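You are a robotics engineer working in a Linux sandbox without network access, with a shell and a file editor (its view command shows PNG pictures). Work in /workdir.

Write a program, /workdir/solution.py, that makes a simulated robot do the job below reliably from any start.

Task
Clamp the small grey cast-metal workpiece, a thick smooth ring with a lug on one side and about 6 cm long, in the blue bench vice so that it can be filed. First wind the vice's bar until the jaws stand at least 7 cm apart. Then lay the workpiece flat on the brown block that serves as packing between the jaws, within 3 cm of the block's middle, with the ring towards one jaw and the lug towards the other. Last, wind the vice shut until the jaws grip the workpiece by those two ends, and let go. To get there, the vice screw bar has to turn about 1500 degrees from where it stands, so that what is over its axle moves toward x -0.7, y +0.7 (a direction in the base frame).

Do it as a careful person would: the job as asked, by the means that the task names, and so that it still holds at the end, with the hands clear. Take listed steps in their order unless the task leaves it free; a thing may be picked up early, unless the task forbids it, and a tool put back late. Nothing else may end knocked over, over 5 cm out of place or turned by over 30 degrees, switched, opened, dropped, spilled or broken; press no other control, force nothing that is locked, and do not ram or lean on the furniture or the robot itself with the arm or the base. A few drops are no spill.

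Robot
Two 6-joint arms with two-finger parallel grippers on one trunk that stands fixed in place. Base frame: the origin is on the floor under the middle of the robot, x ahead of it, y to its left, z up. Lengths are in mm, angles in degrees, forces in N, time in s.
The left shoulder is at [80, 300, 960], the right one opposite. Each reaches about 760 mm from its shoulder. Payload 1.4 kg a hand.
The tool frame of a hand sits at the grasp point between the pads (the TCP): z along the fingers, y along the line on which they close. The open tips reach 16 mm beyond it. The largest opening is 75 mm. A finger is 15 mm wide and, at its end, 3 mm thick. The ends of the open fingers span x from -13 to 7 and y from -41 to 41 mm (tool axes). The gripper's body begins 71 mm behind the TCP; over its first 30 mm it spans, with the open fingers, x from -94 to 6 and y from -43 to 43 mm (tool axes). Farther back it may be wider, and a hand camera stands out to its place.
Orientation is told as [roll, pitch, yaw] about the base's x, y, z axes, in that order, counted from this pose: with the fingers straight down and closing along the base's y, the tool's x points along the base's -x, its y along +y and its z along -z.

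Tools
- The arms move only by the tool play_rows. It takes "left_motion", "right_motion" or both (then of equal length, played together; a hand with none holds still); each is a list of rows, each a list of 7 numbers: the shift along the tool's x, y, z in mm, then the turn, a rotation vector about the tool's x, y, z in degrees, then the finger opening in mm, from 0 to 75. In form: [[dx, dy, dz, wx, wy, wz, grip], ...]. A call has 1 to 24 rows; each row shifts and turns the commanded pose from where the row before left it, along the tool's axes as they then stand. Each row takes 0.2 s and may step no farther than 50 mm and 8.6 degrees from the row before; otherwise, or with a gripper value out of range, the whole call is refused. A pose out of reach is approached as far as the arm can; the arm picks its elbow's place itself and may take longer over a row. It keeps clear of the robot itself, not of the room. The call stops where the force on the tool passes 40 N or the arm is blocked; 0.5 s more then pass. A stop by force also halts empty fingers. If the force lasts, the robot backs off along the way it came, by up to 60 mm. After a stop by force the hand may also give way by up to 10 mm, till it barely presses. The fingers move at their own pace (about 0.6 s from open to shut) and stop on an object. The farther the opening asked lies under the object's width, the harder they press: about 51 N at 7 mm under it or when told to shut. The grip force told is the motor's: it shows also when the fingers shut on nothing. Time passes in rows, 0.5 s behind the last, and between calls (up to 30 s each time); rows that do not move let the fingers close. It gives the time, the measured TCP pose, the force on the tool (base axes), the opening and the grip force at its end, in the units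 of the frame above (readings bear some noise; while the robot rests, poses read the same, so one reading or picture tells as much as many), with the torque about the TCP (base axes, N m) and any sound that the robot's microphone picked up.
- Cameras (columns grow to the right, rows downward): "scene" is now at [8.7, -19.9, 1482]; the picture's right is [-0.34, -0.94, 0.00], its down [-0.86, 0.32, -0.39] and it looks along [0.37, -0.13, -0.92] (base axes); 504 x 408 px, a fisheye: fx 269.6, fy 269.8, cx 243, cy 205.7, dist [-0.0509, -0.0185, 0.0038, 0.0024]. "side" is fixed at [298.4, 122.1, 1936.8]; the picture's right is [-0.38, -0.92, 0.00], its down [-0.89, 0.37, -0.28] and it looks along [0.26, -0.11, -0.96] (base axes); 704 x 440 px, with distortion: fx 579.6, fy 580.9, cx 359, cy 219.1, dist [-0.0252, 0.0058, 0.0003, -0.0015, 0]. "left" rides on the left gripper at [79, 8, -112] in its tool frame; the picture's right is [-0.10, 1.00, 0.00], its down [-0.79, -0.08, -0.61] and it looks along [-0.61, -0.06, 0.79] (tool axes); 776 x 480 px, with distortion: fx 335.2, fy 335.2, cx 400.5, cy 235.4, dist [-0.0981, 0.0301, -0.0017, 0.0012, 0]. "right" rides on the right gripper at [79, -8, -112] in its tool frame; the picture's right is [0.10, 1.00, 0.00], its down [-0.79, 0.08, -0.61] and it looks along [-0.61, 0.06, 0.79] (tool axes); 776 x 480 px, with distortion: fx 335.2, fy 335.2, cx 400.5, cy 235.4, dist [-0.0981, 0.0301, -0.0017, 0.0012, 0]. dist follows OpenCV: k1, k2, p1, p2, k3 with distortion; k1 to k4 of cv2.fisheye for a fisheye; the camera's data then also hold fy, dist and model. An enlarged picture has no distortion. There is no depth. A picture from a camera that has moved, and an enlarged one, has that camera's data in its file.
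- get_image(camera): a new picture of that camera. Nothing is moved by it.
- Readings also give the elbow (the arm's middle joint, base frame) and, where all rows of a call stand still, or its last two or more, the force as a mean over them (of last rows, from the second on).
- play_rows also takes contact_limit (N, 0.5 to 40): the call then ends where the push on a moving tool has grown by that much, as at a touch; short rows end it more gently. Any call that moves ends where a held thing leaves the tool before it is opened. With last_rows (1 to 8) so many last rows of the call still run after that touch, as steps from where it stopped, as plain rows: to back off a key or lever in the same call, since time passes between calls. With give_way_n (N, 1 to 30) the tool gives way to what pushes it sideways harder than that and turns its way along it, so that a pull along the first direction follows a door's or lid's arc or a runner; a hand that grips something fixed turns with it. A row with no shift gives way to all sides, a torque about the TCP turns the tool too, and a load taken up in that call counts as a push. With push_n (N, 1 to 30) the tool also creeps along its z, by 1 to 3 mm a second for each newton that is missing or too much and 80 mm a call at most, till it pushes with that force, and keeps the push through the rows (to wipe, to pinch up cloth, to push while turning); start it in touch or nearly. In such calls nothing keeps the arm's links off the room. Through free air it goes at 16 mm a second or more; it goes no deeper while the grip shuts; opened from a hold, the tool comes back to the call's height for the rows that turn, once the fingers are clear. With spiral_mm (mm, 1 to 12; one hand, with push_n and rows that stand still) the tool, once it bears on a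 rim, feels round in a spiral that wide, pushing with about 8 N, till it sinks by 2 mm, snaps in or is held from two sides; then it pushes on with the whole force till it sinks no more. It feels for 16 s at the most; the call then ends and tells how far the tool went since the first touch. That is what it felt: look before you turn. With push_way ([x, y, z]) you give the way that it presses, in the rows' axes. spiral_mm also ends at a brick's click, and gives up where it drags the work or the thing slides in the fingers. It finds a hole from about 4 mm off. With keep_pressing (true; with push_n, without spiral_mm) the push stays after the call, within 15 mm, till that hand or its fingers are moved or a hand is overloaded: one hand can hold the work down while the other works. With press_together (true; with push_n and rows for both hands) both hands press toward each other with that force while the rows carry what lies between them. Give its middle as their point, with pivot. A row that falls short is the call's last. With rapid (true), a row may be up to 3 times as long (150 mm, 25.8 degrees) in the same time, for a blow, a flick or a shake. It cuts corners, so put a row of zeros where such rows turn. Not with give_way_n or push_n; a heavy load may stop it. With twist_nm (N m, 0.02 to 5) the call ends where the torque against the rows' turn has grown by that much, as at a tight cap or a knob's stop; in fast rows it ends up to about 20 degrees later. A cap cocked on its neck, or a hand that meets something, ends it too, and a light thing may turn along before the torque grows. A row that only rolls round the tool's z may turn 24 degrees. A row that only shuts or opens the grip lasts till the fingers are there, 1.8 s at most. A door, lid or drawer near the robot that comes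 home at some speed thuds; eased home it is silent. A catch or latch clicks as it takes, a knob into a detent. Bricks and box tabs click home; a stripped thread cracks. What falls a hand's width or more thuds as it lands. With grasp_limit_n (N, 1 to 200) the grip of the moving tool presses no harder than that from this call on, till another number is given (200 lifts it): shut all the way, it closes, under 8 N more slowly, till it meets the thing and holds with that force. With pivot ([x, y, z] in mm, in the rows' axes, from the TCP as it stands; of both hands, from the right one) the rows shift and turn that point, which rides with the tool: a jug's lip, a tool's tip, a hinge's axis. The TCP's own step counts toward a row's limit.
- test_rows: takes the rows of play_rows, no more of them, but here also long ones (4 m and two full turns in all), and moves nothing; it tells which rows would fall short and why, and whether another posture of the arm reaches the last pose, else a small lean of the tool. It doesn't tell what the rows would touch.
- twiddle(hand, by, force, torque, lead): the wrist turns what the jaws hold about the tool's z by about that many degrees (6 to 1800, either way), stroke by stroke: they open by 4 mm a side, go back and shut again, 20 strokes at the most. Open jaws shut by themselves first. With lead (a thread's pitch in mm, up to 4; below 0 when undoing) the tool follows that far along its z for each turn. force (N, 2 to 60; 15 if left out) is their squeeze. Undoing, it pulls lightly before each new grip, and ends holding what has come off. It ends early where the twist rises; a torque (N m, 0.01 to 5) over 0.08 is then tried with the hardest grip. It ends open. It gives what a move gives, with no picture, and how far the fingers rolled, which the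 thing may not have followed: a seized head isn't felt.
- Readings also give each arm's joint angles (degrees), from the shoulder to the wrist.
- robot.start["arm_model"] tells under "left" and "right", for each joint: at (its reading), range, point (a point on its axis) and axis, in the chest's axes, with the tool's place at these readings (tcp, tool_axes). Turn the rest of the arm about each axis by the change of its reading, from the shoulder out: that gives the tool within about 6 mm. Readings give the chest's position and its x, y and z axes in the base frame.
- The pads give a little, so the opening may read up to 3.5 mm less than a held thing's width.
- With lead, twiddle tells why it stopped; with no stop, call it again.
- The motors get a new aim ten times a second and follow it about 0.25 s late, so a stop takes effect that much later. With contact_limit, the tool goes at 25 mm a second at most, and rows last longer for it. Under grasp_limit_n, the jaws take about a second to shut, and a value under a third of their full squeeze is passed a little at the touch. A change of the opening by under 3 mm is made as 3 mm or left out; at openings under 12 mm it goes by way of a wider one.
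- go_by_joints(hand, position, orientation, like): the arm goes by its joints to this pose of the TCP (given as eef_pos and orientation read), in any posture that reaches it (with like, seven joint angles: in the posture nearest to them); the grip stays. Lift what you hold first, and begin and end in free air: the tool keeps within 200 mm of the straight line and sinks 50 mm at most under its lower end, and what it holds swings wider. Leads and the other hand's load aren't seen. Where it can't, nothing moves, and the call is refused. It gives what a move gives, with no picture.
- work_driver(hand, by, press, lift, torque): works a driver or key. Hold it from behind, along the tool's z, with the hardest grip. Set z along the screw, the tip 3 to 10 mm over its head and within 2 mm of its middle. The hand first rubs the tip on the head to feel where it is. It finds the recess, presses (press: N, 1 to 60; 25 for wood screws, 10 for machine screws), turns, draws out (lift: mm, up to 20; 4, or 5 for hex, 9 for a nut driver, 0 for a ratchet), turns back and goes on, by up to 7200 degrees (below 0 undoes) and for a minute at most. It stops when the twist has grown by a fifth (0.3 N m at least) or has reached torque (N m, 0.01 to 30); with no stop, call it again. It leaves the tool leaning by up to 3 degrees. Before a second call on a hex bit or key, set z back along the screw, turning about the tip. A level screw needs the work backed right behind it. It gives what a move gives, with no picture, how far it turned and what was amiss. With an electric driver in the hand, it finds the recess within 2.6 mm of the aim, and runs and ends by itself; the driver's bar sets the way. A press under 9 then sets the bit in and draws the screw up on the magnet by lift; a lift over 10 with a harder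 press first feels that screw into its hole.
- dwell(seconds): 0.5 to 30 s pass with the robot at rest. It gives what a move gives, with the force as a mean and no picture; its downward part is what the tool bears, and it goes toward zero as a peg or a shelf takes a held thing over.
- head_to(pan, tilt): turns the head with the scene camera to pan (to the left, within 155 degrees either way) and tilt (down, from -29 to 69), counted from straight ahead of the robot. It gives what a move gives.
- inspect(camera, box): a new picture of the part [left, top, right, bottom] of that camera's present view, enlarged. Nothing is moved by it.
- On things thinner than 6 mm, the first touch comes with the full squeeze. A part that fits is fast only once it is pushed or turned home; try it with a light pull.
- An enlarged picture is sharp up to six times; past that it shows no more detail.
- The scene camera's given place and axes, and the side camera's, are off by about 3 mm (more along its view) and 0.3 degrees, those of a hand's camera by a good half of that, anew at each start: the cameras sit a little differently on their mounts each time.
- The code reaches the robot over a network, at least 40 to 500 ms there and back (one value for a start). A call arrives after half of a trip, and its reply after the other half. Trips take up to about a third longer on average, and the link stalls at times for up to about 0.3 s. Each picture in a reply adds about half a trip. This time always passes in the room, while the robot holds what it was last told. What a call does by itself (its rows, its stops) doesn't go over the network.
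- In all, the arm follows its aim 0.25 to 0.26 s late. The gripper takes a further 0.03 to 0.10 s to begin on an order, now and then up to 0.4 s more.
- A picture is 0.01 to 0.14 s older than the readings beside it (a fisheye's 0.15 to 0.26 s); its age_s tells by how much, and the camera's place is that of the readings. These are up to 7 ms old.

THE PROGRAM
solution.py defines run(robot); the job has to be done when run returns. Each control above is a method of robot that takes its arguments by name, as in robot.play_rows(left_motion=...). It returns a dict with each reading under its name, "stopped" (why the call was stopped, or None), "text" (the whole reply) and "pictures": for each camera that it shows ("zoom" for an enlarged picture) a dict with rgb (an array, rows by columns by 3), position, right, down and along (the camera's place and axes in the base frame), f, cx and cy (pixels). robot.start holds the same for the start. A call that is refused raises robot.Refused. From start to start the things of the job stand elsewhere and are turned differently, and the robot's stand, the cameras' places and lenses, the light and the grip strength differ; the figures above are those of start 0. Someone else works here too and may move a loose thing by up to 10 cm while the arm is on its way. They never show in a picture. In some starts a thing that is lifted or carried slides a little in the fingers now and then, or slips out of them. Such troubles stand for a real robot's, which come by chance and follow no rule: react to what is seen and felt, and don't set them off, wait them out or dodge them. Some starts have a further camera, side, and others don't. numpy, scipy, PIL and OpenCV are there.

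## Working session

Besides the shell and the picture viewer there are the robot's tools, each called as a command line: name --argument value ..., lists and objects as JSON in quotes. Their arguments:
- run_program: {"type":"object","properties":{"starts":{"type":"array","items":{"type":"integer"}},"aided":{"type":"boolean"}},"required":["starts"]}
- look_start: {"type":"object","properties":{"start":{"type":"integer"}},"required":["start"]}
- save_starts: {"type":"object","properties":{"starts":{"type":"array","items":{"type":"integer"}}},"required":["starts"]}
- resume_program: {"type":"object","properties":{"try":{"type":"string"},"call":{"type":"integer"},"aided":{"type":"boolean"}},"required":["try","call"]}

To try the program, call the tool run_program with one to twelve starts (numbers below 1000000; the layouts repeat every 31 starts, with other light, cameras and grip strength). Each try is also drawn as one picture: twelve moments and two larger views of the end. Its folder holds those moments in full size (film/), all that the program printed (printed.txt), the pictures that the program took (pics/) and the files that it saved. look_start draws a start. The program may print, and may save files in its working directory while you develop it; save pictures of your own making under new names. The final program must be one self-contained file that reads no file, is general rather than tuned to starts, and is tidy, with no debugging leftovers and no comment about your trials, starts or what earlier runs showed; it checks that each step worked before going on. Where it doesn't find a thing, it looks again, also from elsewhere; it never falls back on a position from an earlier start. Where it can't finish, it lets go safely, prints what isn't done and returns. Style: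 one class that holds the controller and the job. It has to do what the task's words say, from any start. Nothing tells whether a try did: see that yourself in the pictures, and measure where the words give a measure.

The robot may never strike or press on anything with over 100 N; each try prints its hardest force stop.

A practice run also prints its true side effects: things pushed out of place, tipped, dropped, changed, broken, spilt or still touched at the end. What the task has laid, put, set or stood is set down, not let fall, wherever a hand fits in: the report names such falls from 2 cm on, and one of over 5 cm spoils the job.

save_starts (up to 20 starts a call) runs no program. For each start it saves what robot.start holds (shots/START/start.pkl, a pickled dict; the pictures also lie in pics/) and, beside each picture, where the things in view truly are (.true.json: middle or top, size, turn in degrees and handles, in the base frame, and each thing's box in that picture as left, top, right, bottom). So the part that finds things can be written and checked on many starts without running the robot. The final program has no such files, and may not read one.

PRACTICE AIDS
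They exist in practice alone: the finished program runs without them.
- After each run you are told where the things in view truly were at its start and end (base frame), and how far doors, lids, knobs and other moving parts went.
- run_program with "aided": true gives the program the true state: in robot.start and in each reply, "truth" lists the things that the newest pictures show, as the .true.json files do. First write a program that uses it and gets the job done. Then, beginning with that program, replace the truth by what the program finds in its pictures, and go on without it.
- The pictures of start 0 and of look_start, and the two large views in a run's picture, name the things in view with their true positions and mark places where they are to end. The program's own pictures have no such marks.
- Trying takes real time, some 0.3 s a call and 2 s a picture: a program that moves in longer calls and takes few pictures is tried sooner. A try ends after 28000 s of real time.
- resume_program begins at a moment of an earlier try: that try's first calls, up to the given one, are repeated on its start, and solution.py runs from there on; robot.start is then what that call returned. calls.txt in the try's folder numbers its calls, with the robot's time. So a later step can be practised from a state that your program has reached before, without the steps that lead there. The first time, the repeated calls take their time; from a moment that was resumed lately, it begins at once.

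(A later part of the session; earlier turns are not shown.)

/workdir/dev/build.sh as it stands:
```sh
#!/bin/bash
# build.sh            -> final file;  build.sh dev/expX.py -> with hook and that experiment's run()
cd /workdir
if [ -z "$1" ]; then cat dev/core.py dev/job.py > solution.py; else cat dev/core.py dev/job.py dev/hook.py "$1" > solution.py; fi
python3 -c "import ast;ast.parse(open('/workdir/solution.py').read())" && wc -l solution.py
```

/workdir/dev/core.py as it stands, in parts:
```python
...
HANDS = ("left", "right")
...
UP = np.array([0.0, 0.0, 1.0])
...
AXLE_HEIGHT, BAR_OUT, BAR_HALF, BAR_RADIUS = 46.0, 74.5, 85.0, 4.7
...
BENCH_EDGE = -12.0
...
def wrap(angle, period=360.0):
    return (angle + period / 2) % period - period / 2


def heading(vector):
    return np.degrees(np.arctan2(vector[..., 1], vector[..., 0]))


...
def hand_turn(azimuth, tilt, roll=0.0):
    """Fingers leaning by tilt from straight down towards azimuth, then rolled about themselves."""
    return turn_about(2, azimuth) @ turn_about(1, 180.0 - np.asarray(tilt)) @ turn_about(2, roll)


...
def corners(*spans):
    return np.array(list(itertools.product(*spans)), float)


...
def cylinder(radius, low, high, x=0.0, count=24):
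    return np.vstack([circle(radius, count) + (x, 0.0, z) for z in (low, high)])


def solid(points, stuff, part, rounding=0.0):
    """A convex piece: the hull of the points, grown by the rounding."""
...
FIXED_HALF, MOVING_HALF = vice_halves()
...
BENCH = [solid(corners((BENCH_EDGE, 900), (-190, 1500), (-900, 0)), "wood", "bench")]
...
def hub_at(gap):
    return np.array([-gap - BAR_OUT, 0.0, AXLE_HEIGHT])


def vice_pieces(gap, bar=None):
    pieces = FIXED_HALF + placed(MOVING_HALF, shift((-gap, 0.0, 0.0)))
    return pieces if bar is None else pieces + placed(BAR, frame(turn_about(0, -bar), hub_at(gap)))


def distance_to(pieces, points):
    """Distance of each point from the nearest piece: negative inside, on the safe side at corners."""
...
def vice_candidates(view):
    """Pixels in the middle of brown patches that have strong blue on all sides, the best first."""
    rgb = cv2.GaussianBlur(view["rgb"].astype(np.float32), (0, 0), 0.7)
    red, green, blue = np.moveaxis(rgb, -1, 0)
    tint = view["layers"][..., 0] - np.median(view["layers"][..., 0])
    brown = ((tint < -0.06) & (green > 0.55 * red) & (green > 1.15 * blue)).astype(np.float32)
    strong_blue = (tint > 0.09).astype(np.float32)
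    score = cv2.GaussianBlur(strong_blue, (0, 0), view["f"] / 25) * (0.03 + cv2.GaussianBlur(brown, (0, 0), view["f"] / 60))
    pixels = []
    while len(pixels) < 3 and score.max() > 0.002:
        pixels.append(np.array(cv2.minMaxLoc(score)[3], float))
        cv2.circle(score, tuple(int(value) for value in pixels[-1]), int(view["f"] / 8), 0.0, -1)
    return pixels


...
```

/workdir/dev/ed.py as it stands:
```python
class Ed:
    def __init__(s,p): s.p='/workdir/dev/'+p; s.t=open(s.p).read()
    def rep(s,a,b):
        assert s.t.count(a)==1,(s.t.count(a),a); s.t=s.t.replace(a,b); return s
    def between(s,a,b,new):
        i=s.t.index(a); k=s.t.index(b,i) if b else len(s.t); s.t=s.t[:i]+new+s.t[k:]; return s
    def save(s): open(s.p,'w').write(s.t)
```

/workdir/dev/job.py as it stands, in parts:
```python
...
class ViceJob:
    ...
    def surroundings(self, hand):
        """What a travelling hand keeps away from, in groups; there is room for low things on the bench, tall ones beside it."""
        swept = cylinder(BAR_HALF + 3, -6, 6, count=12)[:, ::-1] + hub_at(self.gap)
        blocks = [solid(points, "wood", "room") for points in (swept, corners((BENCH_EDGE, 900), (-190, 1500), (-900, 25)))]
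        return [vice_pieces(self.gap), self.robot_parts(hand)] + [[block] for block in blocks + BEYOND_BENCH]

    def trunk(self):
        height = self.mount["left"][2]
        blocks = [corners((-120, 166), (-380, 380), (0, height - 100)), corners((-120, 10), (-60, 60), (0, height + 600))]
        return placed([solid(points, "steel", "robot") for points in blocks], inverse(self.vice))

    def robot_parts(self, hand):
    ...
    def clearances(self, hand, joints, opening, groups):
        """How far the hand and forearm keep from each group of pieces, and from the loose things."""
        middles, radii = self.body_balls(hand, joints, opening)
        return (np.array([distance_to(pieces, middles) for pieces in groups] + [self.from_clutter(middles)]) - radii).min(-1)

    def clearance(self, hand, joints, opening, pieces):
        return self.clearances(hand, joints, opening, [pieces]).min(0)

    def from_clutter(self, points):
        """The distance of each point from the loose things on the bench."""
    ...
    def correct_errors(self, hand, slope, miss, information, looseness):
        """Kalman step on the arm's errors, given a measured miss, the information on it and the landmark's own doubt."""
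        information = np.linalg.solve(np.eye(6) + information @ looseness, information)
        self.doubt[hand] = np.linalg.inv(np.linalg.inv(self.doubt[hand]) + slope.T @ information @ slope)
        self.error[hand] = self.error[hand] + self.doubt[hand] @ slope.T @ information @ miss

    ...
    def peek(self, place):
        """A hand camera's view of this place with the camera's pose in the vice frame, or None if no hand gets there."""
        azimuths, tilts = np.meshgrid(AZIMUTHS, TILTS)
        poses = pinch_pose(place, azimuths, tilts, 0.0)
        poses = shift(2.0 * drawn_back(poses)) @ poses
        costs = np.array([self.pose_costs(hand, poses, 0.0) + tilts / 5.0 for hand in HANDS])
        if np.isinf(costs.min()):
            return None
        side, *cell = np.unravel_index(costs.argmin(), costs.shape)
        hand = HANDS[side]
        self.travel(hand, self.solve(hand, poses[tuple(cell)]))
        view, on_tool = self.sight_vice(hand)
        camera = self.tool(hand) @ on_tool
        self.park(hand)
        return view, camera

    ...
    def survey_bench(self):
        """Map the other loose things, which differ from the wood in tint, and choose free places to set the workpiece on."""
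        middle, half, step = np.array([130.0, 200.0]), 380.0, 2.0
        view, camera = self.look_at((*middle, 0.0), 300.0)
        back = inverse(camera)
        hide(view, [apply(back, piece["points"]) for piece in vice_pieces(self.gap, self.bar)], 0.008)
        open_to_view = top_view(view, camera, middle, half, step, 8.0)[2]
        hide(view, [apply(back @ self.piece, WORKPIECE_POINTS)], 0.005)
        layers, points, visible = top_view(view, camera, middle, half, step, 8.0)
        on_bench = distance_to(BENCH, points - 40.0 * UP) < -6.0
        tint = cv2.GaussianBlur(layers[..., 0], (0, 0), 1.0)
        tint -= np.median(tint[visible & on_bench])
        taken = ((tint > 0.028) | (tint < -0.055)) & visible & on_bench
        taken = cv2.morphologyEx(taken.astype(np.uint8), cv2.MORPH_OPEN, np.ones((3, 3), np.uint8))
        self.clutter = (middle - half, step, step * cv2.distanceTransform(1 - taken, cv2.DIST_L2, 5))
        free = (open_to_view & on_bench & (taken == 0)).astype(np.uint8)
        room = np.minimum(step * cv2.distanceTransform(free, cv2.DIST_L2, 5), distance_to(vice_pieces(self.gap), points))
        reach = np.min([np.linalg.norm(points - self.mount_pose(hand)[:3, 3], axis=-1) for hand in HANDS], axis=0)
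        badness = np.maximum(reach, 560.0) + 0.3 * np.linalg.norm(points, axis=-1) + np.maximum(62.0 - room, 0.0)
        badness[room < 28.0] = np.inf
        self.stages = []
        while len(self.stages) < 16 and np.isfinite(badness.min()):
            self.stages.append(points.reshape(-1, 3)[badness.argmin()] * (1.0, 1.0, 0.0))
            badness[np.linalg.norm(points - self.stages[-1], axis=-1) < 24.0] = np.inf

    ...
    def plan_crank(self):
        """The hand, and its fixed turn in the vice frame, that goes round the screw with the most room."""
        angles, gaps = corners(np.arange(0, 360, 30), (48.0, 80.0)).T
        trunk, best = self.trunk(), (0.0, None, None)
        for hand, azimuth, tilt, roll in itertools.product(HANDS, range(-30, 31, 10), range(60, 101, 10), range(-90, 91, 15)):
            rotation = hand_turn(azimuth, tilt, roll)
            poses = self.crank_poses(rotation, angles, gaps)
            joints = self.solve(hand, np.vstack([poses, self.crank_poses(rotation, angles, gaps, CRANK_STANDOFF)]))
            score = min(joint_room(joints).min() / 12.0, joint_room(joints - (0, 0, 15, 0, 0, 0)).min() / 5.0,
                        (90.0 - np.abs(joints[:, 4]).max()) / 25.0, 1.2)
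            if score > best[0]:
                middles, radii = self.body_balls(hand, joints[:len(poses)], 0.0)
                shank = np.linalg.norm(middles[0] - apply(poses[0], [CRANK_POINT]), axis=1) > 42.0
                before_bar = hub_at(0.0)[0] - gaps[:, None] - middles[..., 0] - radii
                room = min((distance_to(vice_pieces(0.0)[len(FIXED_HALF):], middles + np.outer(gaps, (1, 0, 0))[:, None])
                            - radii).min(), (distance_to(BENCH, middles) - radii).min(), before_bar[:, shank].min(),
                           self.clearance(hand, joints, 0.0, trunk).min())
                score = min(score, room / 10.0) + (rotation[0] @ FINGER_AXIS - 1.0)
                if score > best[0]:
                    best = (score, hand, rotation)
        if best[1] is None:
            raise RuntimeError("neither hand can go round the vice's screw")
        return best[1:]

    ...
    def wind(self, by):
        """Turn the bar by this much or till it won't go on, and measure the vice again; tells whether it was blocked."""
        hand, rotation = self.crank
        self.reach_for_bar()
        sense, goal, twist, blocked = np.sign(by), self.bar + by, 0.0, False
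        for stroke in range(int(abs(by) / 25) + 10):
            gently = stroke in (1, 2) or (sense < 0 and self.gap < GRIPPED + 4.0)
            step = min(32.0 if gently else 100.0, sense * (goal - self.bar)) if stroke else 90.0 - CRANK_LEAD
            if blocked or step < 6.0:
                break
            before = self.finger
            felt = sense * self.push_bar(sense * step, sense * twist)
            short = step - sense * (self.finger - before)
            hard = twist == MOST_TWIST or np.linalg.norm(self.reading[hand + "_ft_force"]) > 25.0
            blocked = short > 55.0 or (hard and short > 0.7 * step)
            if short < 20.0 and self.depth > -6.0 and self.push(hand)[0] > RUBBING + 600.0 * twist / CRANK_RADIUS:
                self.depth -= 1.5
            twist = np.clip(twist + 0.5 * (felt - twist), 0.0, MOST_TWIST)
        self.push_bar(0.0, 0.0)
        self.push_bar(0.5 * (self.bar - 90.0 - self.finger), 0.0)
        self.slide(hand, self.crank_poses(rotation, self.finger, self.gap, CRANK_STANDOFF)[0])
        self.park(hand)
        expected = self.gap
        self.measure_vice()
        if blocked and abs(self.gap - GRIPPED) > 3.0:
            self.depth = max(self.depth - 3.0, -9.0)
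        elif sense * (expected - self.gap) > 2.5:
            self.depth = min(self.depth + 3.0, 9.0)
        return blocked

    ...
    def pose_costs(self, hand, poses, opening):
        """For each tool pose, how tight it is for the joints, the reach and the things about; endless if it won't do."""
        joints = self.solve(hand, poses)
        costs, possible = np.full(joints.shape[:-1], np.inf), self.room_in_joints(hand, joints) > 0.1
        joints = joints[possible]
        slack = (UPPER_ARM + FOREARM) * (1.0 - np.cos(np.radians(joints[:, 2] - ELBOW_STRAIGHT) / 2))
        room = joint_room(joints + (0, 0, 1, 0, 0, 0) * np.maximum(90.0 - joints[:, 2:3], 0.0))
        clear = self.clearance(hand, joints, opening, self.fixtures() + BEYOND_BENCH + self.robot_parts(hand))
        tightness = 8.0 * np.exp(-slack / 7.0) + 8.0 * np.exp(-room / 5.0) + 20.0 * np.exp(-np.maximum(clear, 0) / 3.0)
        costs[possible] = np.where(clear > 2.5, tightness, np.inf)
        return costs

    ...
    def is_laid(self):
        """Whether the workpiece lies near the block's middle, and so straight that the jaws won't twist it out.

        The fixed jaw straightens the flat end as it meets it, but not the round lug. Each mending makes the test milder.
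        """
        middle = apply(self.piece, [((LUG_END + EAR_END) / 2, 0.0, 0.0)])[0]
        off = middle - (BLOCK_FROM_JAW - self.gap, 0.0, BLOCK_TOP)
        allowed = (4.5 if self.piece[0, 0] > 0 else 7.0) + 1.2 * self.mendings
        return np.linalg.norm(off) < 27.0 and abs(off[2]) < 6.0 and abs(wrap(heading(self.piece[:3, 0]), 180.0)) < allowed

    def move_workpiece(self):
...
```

```bash
cd /workdir/dev && python3 - <<'E'
from ed import Ed
Ed('core.py').rep('''    score = cv2.GaussianBlur(strong_blue, (0, 0), view["f"] / 25) * (0.03 + cv2.GaussianBlur(brown, (0, 0), view["f"] / 60))
''','''    score = cv2.GaussianBlur(strong_blue, (0, 0), view["f"] / 25)
    score *= 0.03 + cv2.GaussianBlur(brown, (0, 0), view["f"] / 60)
''').save()
e=Ed('job.py')
e.rep('''        """What a travelling hand keeps away from, in groups; there is room for low things on the bench, tall ones beside it."""
        swept = cylinder(BAR_HALF + 3, -6, 6, count=12)[:, ::-1] + hub_at(self.gap)
        blocks = [solid(points, "wood", "room") for points in (swept, corners((BENCH_EDGE, 900), (-190, 1500), (-900, 25)))]
''','''        """What a travelling hand keeps away from, in groups, with room for low things on the bench."""
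        swept = cylinder(BAR_HALF + 3, -6, 6, count=12)[:, ::-1] + hub_at(self.gap)
        blocks = [solid(points, "wood", "room") for points in (swept, BENCH[0]["points"] + 25.0 * UP)]
''')
e.rep('''        blocks = [corners((-120, 166), (-380, 380), (0, height - 100)), corners((-120, 10), (-60, 60), (0, height + 600))]
''','''        blocks = [corners((-120, 166), (-380, 380), (0, height - 100)),
                  corners((-120, 10), (-60, 60), (0, height + 600))]
''')
e.rep('''        return (np.array([distance_to(pieces, middles) for pieces in groups] + [self.from_clutter(middles)]) - radii).min(-1)
''','''        distances = [distance_to(pieces, middles) for pieces in groups] + [self.from_clutter(middles)]
        return (np.array(distances) - radii).min(-1)
''')
e.rep('''"""Kalman step on the arm's errors, given a measured miss, the information on it and the landmark's own doubt."""''',
      '''"""Kalman step on the arm's errors, given a measured miss, the information on it and the landmark's doubt."""''')
e.rep('''"""A hand camera's view of this place with the camera's pose in the vice frame, or None if no hand gets there."""''',
      '''"""A hand camera's view of this place with the camera's pose in the vice frame; None if no hand gets there."""''')
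e.rep('''"""Map the other loose things, which differ from the wood in tint, and choose free places to set the workpiece on."""''',
      '''"""Map the other loose things, which differ from the wood in tint, and choose free places for the workpiece."""''')
e.rep('''        room = np.minimum(step * cv2.distanceTransform(free, cv2.DIST_L2, 5), distance_to(vice_pieces(self.gap), points))
''','''        room = step * cv2.distanceTransform(free, cv2.DIST_L2, 5)
        room = np.minimum(room, distance_to(vice_pieces(self.gap), points))
''')
e.rep('''        for hand, azimuth, tilt, roll in itertools.product(HANDS, range(-30, 31, 10), range(60, 101, 10), range(-90, 91, 15)):
            rotation = hand_turn(azimuth, tilt, roll)
''','''        for hand, *turns in itertools.product(HANDS, range(-30, 31, 10), range(60, 101, 10), range(-90, 91, 15)):
            rotation = hand_turn(*turns)
''')
e.rep('''                room = min((distance_to(vice_pieces(0.0)[len(FIXED_HALF):], middles + np.outer(gaps, (1, 0, 0))[:, None])
                            - radii).min(), (distance_to(BENCH, middles) - radii).min(), before_bar[:, shank].min(),
                           self.clearance(hand, joints, 0.0, trunk).min())
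''','''                from_jaw = distance_to(MOVING_HALF, middles + np.outer(gaps, (1, 0, 0))[:, None]) - radii
                room = min(from_jaw.min(), (distance_to(BENCH, middles) - radii).min(), before_bar[:, shank].min(),
                           self.clearance(hand, joints, 0.0, trunk).min())
''')
e.rep('''"""Turn the bar by this much or till it won't go on, and measure the vice again; tells whether it was blocked."""''',
      '''"""Turn the bar by this much or till it won't go on, and measure the vice again; tells if it was blocked."""''')
e.rep('''"""For each tool pose, how tight it is for the joints, the reach and the things about; endless if it won't do."""''',
      '''"""For each tool pose, how tight it is for the joints, the reach and the room; infinite if it won't do."""''')
e.rep('''        return np.linalg.norm(off) < 27.0 and abs(off[2]) < 6.0 and abs(wrap(heading(self.piece[:3, 0]), 180.0)) < allowed
''','''        askew = abs(wrap(heading(self.piece[:3, 0]), 180.0))
        return np.linalg.norm(off) < 27.0 and abs(off[2]) < 6.0 and askew < allowed
''')
e.rep('''        The fixed jaw straightens the flat end as it meets it, but not the round lug. Each mending makes the test milder.
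''','''        The fixed jaw straightens the flat end as it meets it, but not the round lug. Each mending eases the test.
''')
e.save()
E
awk 'length > 120 {print FILENAME": "FNR": "$0}' core.py job.py
```

```text
job.py: 646:         """This hand's best poses with the fingertips in the ring's hole, each with its cost, azimuth and edge's slope."""
```

```bash
cd /workdir/dev && python3 - <<'E'
from ed import Ed
e=Ed('job.py')
e.rep('''"""This hand's best poses with the fingertips in the ring's hole, each with its cost, azimuth and edge's slope."""''',
'''"""This hand's best poses with the fingertips in the ring's hole, with cost, azimuth and the edge's slope."""''')
e.save()
E
awk 'length > 120 {print FILENAME": "FNR": "$0}' core.py job.py; export OMP_NUM_THREADS=1; cat t_random.py | head -60; cd /workdir; dev/build.sh
```

```text
import t_routes,t_plan
from t_plan import *
plain=t_plan.prepared
seed0,count=int(sys.argv[1]),int(sys.argv[2])
def prepared2(seed):
    rng=np.random.default_rng(seed)
    while True:
        s=rng.integers(31);V=vice_T(truth(s))
        if rng.random()<.4: V=V@shift((*rng.choice([-50,0,0,50],2),0))
        p=np.array([rng.uniform(25,216),rng.uniform(80,250),0]);yaw=rng.uniform(-180,180)
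        P=flat_pose(*p,yaw);pts=apply(P,WORKPIECE_POINTS)
        d=min(np.linalg.norm(apply(V,[p])[0]-(80,y,960)) for y in (300,-300))
        dv=min(np.linalg.norm(V[:3,3]-(80,y,960)) for y in (300,-300))
        if d<735 and dv<700 and V[0,3]>470 and distance_to(vice_pieces(50.),pts).min()>8 and np.linalg.norm(pts[:,:2]-(33,237),axis=1).min()>30 and not ((pts[:,0]>215)&(pts[:,1]>255)).any(): break
    j=offline(0);j.vice=V;j.wish=dict(j.aim);j.gap=77.;j.bar=90.
    j.look_at=lambda *a:(dict(v,hidden=v['hidden'].copy()),ref.scene_to_vice@camera_pose(v))
    j.piece=inverse(ref.vice)@wp_T(truth(4));j.survey_bench();j.piece=P
    print('V',six_of(V)[[0,1,5]],'p',p[:2],'yaw %.0f d %.0f'%(yaw,d),end=' ')
    return j
t_routes.prepared=prepared2
if __name__=='__main__':
  for seed in range(seed0,seed0+count):
    try: t_routes.chain(seed)
    except RuntimeError as e: print('L%d'%seed,'ERROR',e,flush=True)
1616 solution.py
```

run_program --starts '[500,501,502,503,504,505,506,507,508,509,510,511]'

```text
start 500: the program ran to its end; ended at 216 s after 135 calls; force stops 0; side effects: none; picture: runs/037_start500/film.png
truly, at the start (base frame, mm): vice screw bar middle [475.0, -70.0, 914.0], turned to 3000.0 degrees (shut 0.0, open 200.0); cast alloy bracket middle [806.0, 86.0, 877.0], turned 48.0 degrees; sanding block middle [572.0, -70.0, 945.0], turned -90.0 degrees; front wheel axle middle [630.0, 259.0, 878.0], turned 0.0 degrees; axle nut middle [630.0, 167.0, 878.0], turned 0.0 degrees; vice jaw middle [550.0, -70.0, 938.0], slid to 50.0 (shut 0.0, open 80.0); greasy drive sprocket middle [690.0, 260.0, 873.0], turned -90.0 degrees
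truly, at the end (base frame, mm): vice screw bar middle [466.0, -70.0, 914.0], turned to 3532.5 degrees (shut 0.0, open 200.0); cast alloy bracket middle [569.0, -75.0, 969.0], turned 0.0 degrees; sanding block middle [563.0, -70.0, 945.0], turned -90.0 degrees; front wheel axle middle [630.0, 259.0, 878.0], turned 0.0 degrees; axle nut middle [630.0, 167.0, 878.0], turned 0.0 degrees; vice jaw middle [541.0, -70.0, 938.0], slid to 58.9 (shut 0.0, open 80.0)
truly, parts that move: vice screw bar turns from 0 (shut) to 200 (open) degrees: 3000 at the start, 3000 to 4486.6 on the way, 3532.5 at the end; vice jaw slides from 0 (shut) to 80 (open) mm: 50 at the start, 50 to 74.8 on the way, 58.9 at the end; kitchen scale tare button slides from 0 (shut) to 2 (open) mm: -0 at the start, -0 to -0 on the way, -0 at the end; bench grinder switch turns from -7 (shut) to 7 (open) degrees: -7 at the start, -7 to -7 on the way, -7 at the end; bench grinder wheels turns from 0 (shut) to 180 (open) degrees: 0 at the start, 0 to 0 on the way, 0 at the end
The workpiece is clamped in the vice.

start 501: the program ran to its end; ended at 288 s after 199 calls; force stops 0; side effects: none; picture: runs/037_start501/film.png
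truly, at the start (base frame, mm): vice screw bar middle [525.0, -70.0, 914.0], turned to 3000.0 degrees (shut 0.0, open 200.0); cast alloy bracket middle [818.0, 130.0, 877.0], turned 62.0 degrees; sanding block middle [622.0, -70.0, 945.0], turned -90.0 degrees; front wheel axle middle [680.0, 259.0, 878.0], turned 0.0 degrees; vice jaw middle [600.0, -70.0, 938.0], slid to 50.0 (shut 0.0, open 80.0); axle nut middle [680.0, 167.0, 878.0], turned 0.0 degrees; greasy drive sprocket middle [740.0, 260.0, 873.0], turned -90.0 degrees
truly, at the end (base frame, mm): vice screw bar middle [516.0, -70.0, 914.0], turned to 3532.3 degrees (shut 0.0, open 200.0); cast alloy bracket middle [619.0, -58.0, 969.0], turned 0.0 degrees; sanding block middle [613.0, -70.0, 945.0], turned -90.0 degrees; vice jaw middle [591.0, -70.0, 938.0], slid to 58.9 (shut 0.0, open 80.0)
truly, parts that move: vice screw bar turns from 0 (shut) to 200 (open) degrees: 3000 at the start, 3000 to 4484.3 on the way, 3532.3 at the end; vice jaw slides from 0 (shut) to 80 (open) mm: 50 at the start, 50 to 74.7 on the way, 58.9 at the end; kitchen scale tare button slides from 0 (shut) to 2 (open) mm: -0 at the start, -0 to -0 on the way, -0 at the end; bench grinder switch turns from -7 (shut) to 7 (open) degrees: -7 at the start, -7 to -7 on the way, -7 at the end; bench grinder wheels turns from 0 (shut) to 180 (open) degrees: 0 at the start, 0 to 0 on the way, 0 at the end
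The workpiece is clamped in the vice.

start 502: the program ran to its end; ended at 224 s after 141 calls; force stops 0; side effects: none; picture: runs/037_start502/film.png
truly, at the start (base frame, mm): vice screw bar middle [475.0, -120.0, 914.0], turned to 3000.0 degrees (shut 0.0, open 200.0); cast alloy bracket middle [632.0, 50.0, 877.0], turned 88.0 degrees; sanding block middle [572.0, -120.0, 945.0], turned -90.0 degrees; vice jaw middle [550.0, -120.0, 938.0], slid to 50.0 (shut 0.0, open 80.0); front wheel axle middle [630.0, 209.0, 878.0], turned 0.0 degrees; axle nut middle [630.0, 117.0, 878.0], turned 0.0 degrees; greasy drive sprocket middle [690.0, 210.0, 873.0], turned -90.0 degrees
truly, at the end (base frame, mm): vice screw bar middle [466.0, -120.0, 914.0], turned to 3532.4 degrees (shut 0.0, open 200.0); cast alloy bracket middle [568.0, -120.0, 969.0], turned -180.0 degrees; sanding block middle [563.0, -120.0, 945.0], turned -90.0 degrees; front wheel axle middle [630.0, 209.0, 878.0], turned 0.0 degrees; vice jaw middle [541.0, -120.0, 938.0], slid to 58.9 (shut 0.0, open 80.0)
truly, parts that move: vice screw bar turns from 0 (shut) to 200 (open) degrees: 3000 at the start, 3000 to 4488.5 on the way, 3532.4 at the end; vice jaw slides from 0 (shut) to 80 (open) mm: 50 at the start, 50 to 74.8 on the way, 58.9 at the end; kitchen scale tare button slides from 0 (shut) to 2 (open) mm: -0 at the start, -0 to -0 on the way, -0 at the end; bench grinder switch turns from -7 (shut) to 7 (open) degrees: -7 at the start, -7 to -7 on the way, -7 at the end
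The workpiece is clamped in the vice.

start 503: the program ran to its end; ended at 336 s after 208 calls; force stops 0; side effects: none; picture: runs/037_start503/film.png
truly, at the start (base frame, mm): vice screw bar middle [562.0, -32.0, 914.0], turned to 3000.0 degrees (shut 0.0, open 200.0); cast alloy bracket middle [700.0, 226.0, 877.0], turned -124.0 degrees; sanding block middle [631.0, 37.0, 945.0], turned -45.0 degrees; front wheel axle middle [439.0, 310.0, 878.0], turned 45.0 degrees; greasy drive sprocket middle [481.0, 354.0, 873.0], turned -45.0 degrees; axle nut middle [504.0, 245.0, 878.0], turned 45.0 degrees; kitchen scale tare button middle [622.0, 431.0, 887.0], slid to -0.0 (shut 0.0, open 2.0); vice jaw middle [615.0, 21.0, 938.0], slid to 50.0 (shut 0.0, open 80.0); kitchen scale middle [643.0, 530.0, 877.0], turned -45.0 degrees; round engine cover middle [466.0, 697.0, 877.0], turned -25.0 degrees
truly, at the end (base frame, mm): vice screw bar middle [556.0, -38.0, 914.0], turned to 3533.5 degrees (shut 0.0, open 200.0); cast alloy bracket middle [618.0, 44.0, 969.0], turned -135.0 degrees; sanding block middle [621.0, 40.0, 945.0], turned -44.0 degrees; front wheel axle middle [439.0, 310.0, 878.0], turned 45.0 degrees; greasy drive sprocket middle [481.0, 354.0, 873.0], turned -45.0 degrees; axle nut middle [504.0, 245.0, 878.0], turned 45.0 degrees; kitchen scale tare button middle [622.0, 431.0, 887.0], slid to -0.0 (shut 0.0, open 2.0); round engine cover middle [466.0, 697.0, 877.0], turned -25.0 degrees
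truly, parts that move: vice screw bar turns from 0 (shut) to 200 (open) degrees: 3000 at the start, 3000 to 4488.8 on the way, 3533.5 at the end; kitchen scale tare button slides from 0 (shut) to 2 (open) mm: -0 at the start, -0 to -0 on the way, -0 at the end; vice jaw slides from 0 (shut) to 80 (open) mm: 50 at the start, 50 to 74.8 on the way, 58.9 at the end; bench grinder switch turns from -7 (shut) to 7 (open) degrees: -7 at the start, -7 to -7 on the way, -7 at the end; bench grinder wheels turns from 0 (shut) to 180 (open) degrees: 0 at the start, 0 to 0 on the way, 0 at the end
The workpiece is clamped in the vice.

start 504: the program ran to its end; ended at 214 s after 143 calls; force stops 0; side effects: none; picture: runs/037_start504/film.png
truly, at the start (base frame, mm): vice screw bar middle [475.0, -70.0, 914.0], turned to 3000.0 degrees (shut 0.0, open 200.0); cast alloy bracket middle [703.0, 119.0, 877.0], turned 89.0 degrees; sanding block middle [572.0, -70.0, 945.0], turned -90.0 degrees; front wheel axle middle [630.0, 259.0, 878.0], turned 0.0 degrees; axle nut middle [630.0, 167.0, 878.0], turned 0.0 degrees; vice jaw middle [550.0, -70.0, 938.0], slid to 50.0 (shut 0.0, open 80.0); greasy drive sprocket middle [690.0, 260.0, 873.0], turned -90.0 degrees
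truly, at the end (base frame, mm): vice screw bar middle [466.0, -70.0, 914.0], turned to 3532.8 degrees (shut 0.0, open 200.0); cast alloy bracket middle [568.0, -57.0, 969.0], turned -180.0 degrees; sanding block middle [563.0, -70.0, 945.0], turned -90.0 degrees; front wheel axle middle [630.0, 259.0, 878.0], turned 0.0 degrees; axle nut middle [630.0, 167.0, 878.0], turned 0.0 degrees; vice jaw middle [541.0, -70.0, 938.0], slid to 58.9 (shut 0.0, open 80.0)
truly, parts that move: vice screw bar turns from 0 (shut) to 200 (open) degrees: 3000 at the start, 3000 to 4484.8 on the way, 3532.8 at the end; vice jaw slides from 0 (shut) to 80 (open) mm: 50 at the start, 50 to 74.7 on the way, 58.9 at the end; kitchen scale tare button slides from 0 (shut) to 2 (open) mm: -0 at the start, -0 to -0 on the way, -0 at the end; bench grinder switch turns from -7 (shut) to 7 (open) degrees: -7 at the start, -7 to -7 on the way, -7 at the end
The workpiece is clamped in the vice.

start 505: the program ran to its end; ended at 201 s after 129 calls; force stops 0; side effects: none; picture: runs/037_start505/film.png
truly, at the start (base frame, mm): vice screw bar middle [475.0, -70.0, 914.0], turned to 3000.0 degrees (shut 0.0, open 200.0); cast alloy bracket middle [659.0, 79.0, 877.0], turned 33.0 degrees; sanding block middle [572.0, -70.0, 945.0], turned -90.0 degrees; front wheel axle middle [630.0, 259.0, 878.0], turned 0.0 degrees; axle nut middle [630.0, 167.0, 878.0], turned 0.0 degrees; vice jaw middle [550.0, -70.0, 938.0], slid to 50.0 (shut 0.0, open 80.0); greasy drive sprocket middle [690.0, 260.0, 873.0], turned -90.0 degrees
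truly, at the end (base frame, mm): vice screw bar middle [466.0, -70.0, 914.0], turned to 3533.5 degrees (shut 0.0, open 200.0); cast alloy bracket middle [569.0, -70.0, 969.0], turned 0.0 degrees; sanding block middle [563.0, -70.0, 945.0], turned -90.0 degrees; front wheel axle middle [630.0, 259.0, 878.0], turned 0.0 degrees; axle nut middle [630.0, 167.0, 878.0], turned 0.0 degrees; vice jaw middle [541.0, -70.0, 938.0], slid to 58.9 (shut 0.0, open 80.0)
truly, parts that move: vice screw bar turns from 0 (shut) to 200 (open) degrees: 3000 at the start, 3000 to 4483.4 on the way, 3533.5 at the end; vice jaw slides from 0 (shut) to 80 (open) mm: 50 at the start, 50 to 74.7 on the way, 58.9 at the end; kitchen scale tare button slides from 0 (shut) to 2 (open) mm: -0 at the start, -0 to -0 on the way, -0 at the end; bench grinder switch turns from -7 (shut) to 7 (open) degrees: -7 at the start, -7 to -7 on the way, -7 at the end
The workpiece is clamped in the vice.

start 506: the program ran to its end; ended at 187 s after 118 calls; force stops 0; side effects: none; picture: runs/037_start506/film.png
truly, at the start (base frame, mm): vice screw bar middle [475.0, -120.0, 914.0], turned to 3000.0 degrees (shut 0.0, open 200.0); cast alloy bracket middle [648.0, 72.0, 877.0], turned 7.0 degrees; sanding block middle [572.0, -120.0, 945.0], turned -90.0 degrees; vice jaw middle [550.0, -120.0, 938.0], slid to 50.0 (shut 0.0, open 80.0); front wheel axle middle [630.0, 209.0, 878.0], turned 0.0 degrees; axle nut middle [630.0, 117.0, 878.0], turned 0.0 degrees; greasy drive sprocket middle [690.0, 210.0, 873.0], turned -90.0 degrees
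truly, at the end (base frame, mm): vice screw bar middle [466.0, -120.0, 914.0], turned to 3532.3 degrees (shut 0.0, open 200.0); cast alloy bracket middle [569.0, -122.0, 969.0], turned 0.0 degrees; sanding block middle [563.0, -120.0, 945.0], turned -90.0 degrees; front wheel axle middle [630.0, 209.0, 878.0], turned 0.0 degrees; vice jaw middle [541.0, -120.0, 938.0], slid to 58.9 (shut 0.0, open 80.0)
truly, parts that move: vice screw bar turns from 0 (shut) to 200 (open) degrees: 3000 at the start, 3000 to 4489.8 on the way, 3532.3 at the end; vice jaw slides from 0 (shut) to 80 (open) mm: 50 at the start, 50 to 74.8 on the way, 58.9 at the end; kitchen scale tare button slides from 0 (shut) to 2 (open) mm: -0 at the start, -0 to -0 on the way, -0 at the end; bench grinder switch turns from -7 (shut) to 7 (open) degrees: -7 at the start, -7 to -7 on the way, -7 at the end
The workpiece is clamped in the vice.

start 507: the program ran to its end; ended at 232 s after 168 calls; force stops 0; side effects: none; picture: runs/037_start507/film.png
truly, at the start (base frame, mm): vice screw bar middle [475.0, -70.0, 914.0], turned to 3000.0 degrees (shut 0.0, open 200.0); cast alloy bracket middle [670.0, 81.0, 877.0], turned -158.0 degrees; sanding block middle [572.0, -70.0, 945.0], turned -90.0 degrees; front wheel axle middle [630.0, 259.0, 878.0], turned 0.0 degrees; axle nut middle [630.0, 167.0, 878.0], turned 0.0 degrees; vice jaw middle [550.0, -70.0, 938.0], slid to 50.0 (shut 0.0, open 80.0); greasy drive sprocket middle [690.0, 260.0, 873.0], turned -90.0 degrees
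truly, at the end (base frame, mm): vice screw bar middle [466.0, -70.0, 914.0], turned to 3533.2 degrees (shut 0.0, open 200.0); cast alloy bracket middle [568.0, -56.0, 969.0], turned -180.0 degrees; sanding block middle [563.0, -70.0, 945.0], turned -90.0 degrees; front wheel axle middle [630.0, 259.0, 878.0], turned 0.0 degrees; vice jaw middle [541.0, -70.0, 938.0], slid to 58.9 (shut 0.0, open 80.0); axle nut middle [630.0, 167.0, 878.0], turned 0.0 degrees
truly, parts that move: vice screw bar turns from 0 (shut) to 200 (open) degrees: 3000 at the start, 3000 to 4484.2 on the way, 3533.2 at the end; vice jaw slides from 0 (shut) to 80 (open) mm: 50 at the start, 50 to 74.7 on the way, 58.9 at the end; kitchen scale tare button slides from 0 (shut) to 2 (open) mm: -0 at the start, -0 to -0 on the way, -0 at the end; bench grinder switch turns from -7 (shut) to 7 (open) degrees: -7 at the start, -7 to -7 on the way, -7 at the end
The workpiece is clamped in the vice.

start 508: the program ran to its end; ended at 193 s after 119 calls; force stops 0; side effects: none; picture: runs/037_start508/film.png
truly, at the start (base frame, mm): vice screw bar middle [425.0, -170.0, 914.0], turned to 3000.0 degrees (shut 0.0, open 200.0); cast alloy bracket middle [614.0, -27.0, 877.0], turned 26.0 degrees; sanding block middle [522.0, -170.0, 945.0], turned -90.0 degrees; vice jaw middle [500.0, -170.0, 938.0], slid to 50.0 (shut 0.0, open 80.0); front wheel axle middle [580.0, 159.0, 878.0], turned 0.0 degrees; greasy drive sprocket middle [640.0, 160.0, 873.0], turned -90.0 degrees; axle nut middle [580.0, 67.0, 878.0], turned 0.0 degrees; kitchen scale tare button middle [794.0, 115.0, 887.0], slid to -0.0 (shut 0.0, open 2.0)
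truly, at the end (base frame, mm): vice screw bar middle [416.0, -170.0, 914.0], turned to 3532.6 degrees (shut 0.0, open 200.0); cast alloy bracket middle [519.0, -171.0, 969.0], turned 0.0 degrees; sanding block middle [513.0, -170.0, 945.0], turned -90.0 degrees; front wheel axle middle [580.0, 159.0, 878.0], turned 0.0 degrees; vice jaw middle [491.0, -170.0, 938.0], slid to 58.9 (shut 0.0, open 80.0); axle nut middle [580.0, 67.0, 878.0], turned 0.0 degrees
truly, parts that move: vice screw bar turns from 0 (shut) to 200 (open) degrees: 3000 at the start, 3000 to 4489.5 on the way, 3532.6 at the end; vice jaw slides from 0 (shut) to 80 (open) mm: 50 at the start, 50 to 74.8 on the way, 58.9 at the end; kitchen scale tare button slides from 0 (shut) to 2 (open) mm: -0 at the start, -0 to -0 on the way, -0 at the end; bench grinder switch turns from -7 (shut) to 7 (open) degrees: -7 at the start, -7 to -7 on the way, -7 at the end
The workpiece is clamped in the vice.

start 509: the program ran to its end; ended at 205 s after 121 calls; force stops 0; side effects: none; picture: runs/037_start509/film.png
truly, at the start (base frame, mm): vice screw bar middle [421.0, 251.0, 914.0], turned to 3000.0 degrees (shut 0.0, open 200.0); cast alloy bracket middle [477.0, 557.0, 877.0], turned 104.0 degrees; sanding block middle [489.0, 320.0, 945.0], turned -45.0 degrees; front wheel axle middle [298.0, 593.0, 878.0], turned 45.0 degrees; axle nut middle [363.0, 528.0, 878.0], turned 45.0 degrees; greasy drive sprocket middle [339.0, 636.0, 873.0], turned -45.0 degrees; kitchen scale tare button middle [480.0, 713.0, 887.0], slid to -0.0 (shut 0.0, open 2.0); vice jaw middle [473.0, 304.0, 938.0], slid to 50.0 (shut 0.0, open 80.0); left steel cupboard door middle [298.0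, -705.0, 920.0], turned to 0.0 degrees (shut 0.0, open 105.0); kitchen scale middle [502.0, 813.0, 877.0], turned -45.0 degrees
truly, at the end (base frame, mm): vice screw bar middle [414.0, 245.0, 914.0], turned to 3532.3 degrees (shut 0.0, open 200.0); cast alloy bracket middle [486.0, 318.0, 969.0], turned 45.0 degrees; sanding block middle [484.0, 313.0, 945.0], turned -45.0 degrees; front wheel axle middle [298.0, 593.0, 878.0], turned 45.0 degrees; axle nut middle [363.0, 528.0, 878.0], turned 45.0 degrees; greasy drive sprocket middle [339.0, 636.0, 873.0], turned -45.0 degrees; vice jaw middle [467.0, 297.0, 938.0], slid to 58.9 (shut 0.0, open 80.0); left steel cupboard door middle [298.0, -705.0, 920.0], turned to 0.0 degrees (shut 0.0, open 105.0)
truly, parts that move: vice screw bar turns from 0 (shut) to 200 (open) degrees: 3000 at the start, 3000 to 4502.9 on the way, 3532.3 at the end; kitchen scale tare button slides from 0 (shut) to 2 (open) mm: -0 at the start, -0 to -0 on the way, -0 at the end; vice jaw slides from 0 (shut) to 80 (open) mm: 50 at the start, 50 to 75 on the way, 58.9 at the end; left steel cupboard door turns from 0 (shut) to 105 (open) degrees: 0 at the start, 0 to 0 on the way, 0 at the end; bench grinder switch turns from -7 (shut) to 7 (open) degrees: -7 at the start, -7 to -7 on the way, -7 at the end; bench grinder wheels turns from 0 (shut) to 180 (open) degrees: 0 at the start, 0 to 0 on the way, 0 at the end
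The workpiece is clamped in the vice.

start 510: the program ran to its end; ended at 215 s after 139 calls; force stops 0; side effects: none; picture: runs/037_start510/film.png
truly, at the start (base frame, mm): vice screw bar middle [425.0, -70.0, 914.0], turned to 3000.0 degrees (shut 0.0, open 200.0); cast alloy bracket middle [682.0, 100.0, 877.0], turned -56.0 degrees; sanding block middle [522.0, -70.0, 945.0], turned -90.0 degrees; front wheel axle middle [580.0, 259.0, 878.0], turned 0.0 degrees; axle nut middle [580.0, 167.0, 878.0], turned 0.0 degrees; greasy drive sprocket middle [640.0, 260.0, 873.0], turned -90.0 degrees; vice jaw middle [500.0, -70.0, 938.0], slid to 50.0 (shut 0.0, open 80.0); kitchen scale tare button middle [794.0, 215.0, 887.0], slid to -0.0 (shut 0.0, open 2.0); red sorting tray middle [770.0, -470.0, 978.0], turned -90.0 degrees
truly, at the end (base frame, mm): vice screw bar middle [416.0, -70.0, 914.0], turned to 3532.5 degrees (shut 0.0, open 200.0); cast alloy bracket middle [519.0, -73.0, 969.0], turned 0.0 degrees; sanding block middle [513.0, -70.0, 945.0], turned -90.0 degrees; front wheel axle middle [580.0, 259.0, 878.0], turned 0.0 degrees; axle nut middle [580.0, 167.0, 878.0], turned 0.0 degrees; greasy drive sprocket middle [640.0, 260.0, 873.0], turned -90.0 degrees; vice jaw middle [491.0, -70.0, 938.0], slid to 58.9 (shut 0.0, open 80.0)
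truly, parts that move: vice screw bar turns from 0 (shut) to 200 (open) degrees: 3000 at the start, 3000 to 4487.3 on the way, 3532.5 at the end; vice jaw slides from 0 (shut) to 80 (open) mm: 50 at the start, 50 to 74.8 on the way, 58.9 at the end; kitchen scale tare button slides from 0 (shut) to 2 (open) mm: -0 at the start, -0 to -0 on the way, -0 at the end; bench grinder switch turns from -7 (shut) to 7 (open) degrees: -7 at the start, -7 to -7 on the way, -7 at the end; bench grinder wheels turns from 0 (shut) to 180 (open) degrees: 0 at the start, 0 to 0 on the way, 0 at the end
The workpiece is clamped in the vice.

start 511: the program ran to its end; ended at 183 s after 115 calls; force stops 0; side effects: none; picture: runs/037_start511/film.png
truly, at the start (base frame, mm): vice screw bar middle [421.0, 180.0, 914.0], turned to 3000.0 degrees (shut 0.0, open 200.0); cast alloy bracket middle [536.0, 477.0, 877.0], turned 97.0 degrees; sanding block middle [489.0, 249.0, 945.0], turned -45.0 degrees; axle nut middle [363.0, 457.0, 878.0], turned 45.0 degrees; vice jaw middle [473.0, 233.0, 938.0], slid to 50.0 (shut 0.0, open 80.0); front wheel axle middle [298.0, 523.0, 878.0], turned 45.0 degrees; greasy drive sprocket middle [339.0, 566.0, 873.0], turned -45.0 degrees; kitchen scale tare button middle [480.0, 643.0, 887.0], slid to -0.0 (shut 0.0, open 2.0)
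truly, at the end (base frame, mm): vice screw bar middle [414.0, 174.0, 914.0], turned to 3533.1 degrees (shut 0.0, open 200.0); cast alloy bracket middle [488.0, 245.0, 969.0], turned 45.0 degrees; sanding block middle [483.0, 243.0, 945.0], turned -45.0 degrees; front wheel axle middle [298.0, 523.0, 878.0], turned 45.0 degrees; axle nut middle [363.0, 457.0, 878.0], turned 45.0 degrees; greasy drive sprocket middle [339.0, 566.0, 873.0], turned -45.0 degrees; kitchen scale tare button middle [480.0, 643.0, 887.0], slid to -0.0 (shut 0.0, open 2.0); vice jaw middle [467.0, 227.0, 938.0], slid to 58.9 (shut 0.0, open 80.0)
truly, parts that move: vice screw bar turns from 0 (shut) to 200 (open) degrees: 3000 at the start, 3000 to 4503 on the way, 3533.1 at the end; vice jaw slides from 0 (shut) to 80 (open) mm: 50 at the start, 50 to 75 on the way, 58.9 at the end; kitchen scale tare button slides from 0 (shut) to 2 (open) mm: -0 at the start, -0 to -0 on the way, -0 at the end; bench grinder switch turns from -7 (shut) to 7 (open) degrees: -7 at the start, -7 to -7 on the way, -7 at the end; bench grinder wheels turns from 0 (shut) to 180 (open) degrees: 0 at the start, 0 to 0 on the way, 0 at the end
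The workpiece is clamped in the vice.
```

View /workdir/runs/037_start503/film.png

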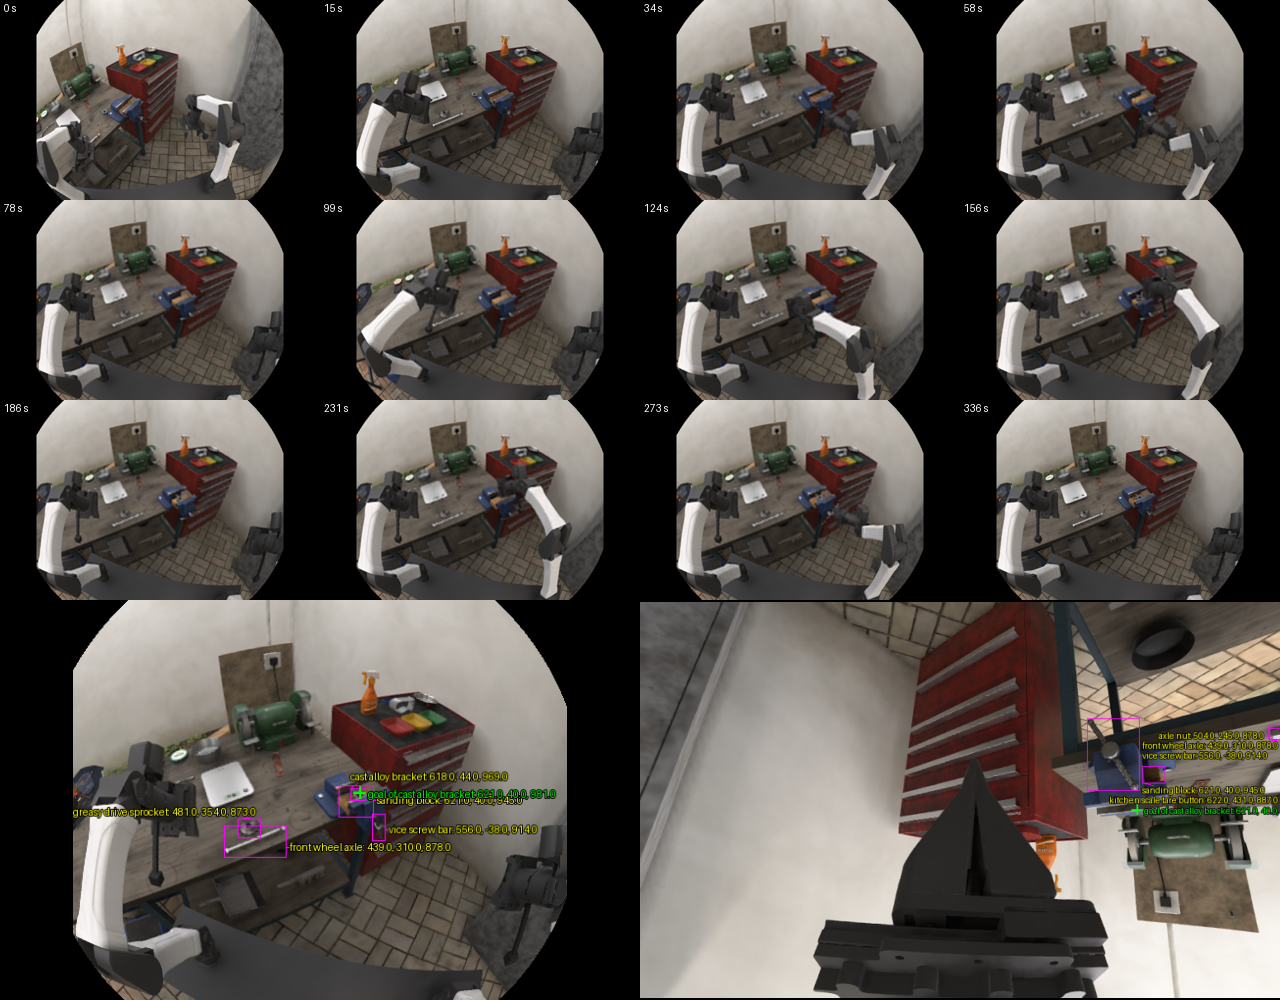

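```bash
cd /workdir && cp solution.py dev/final_037.py
```

```text
(no output)
```

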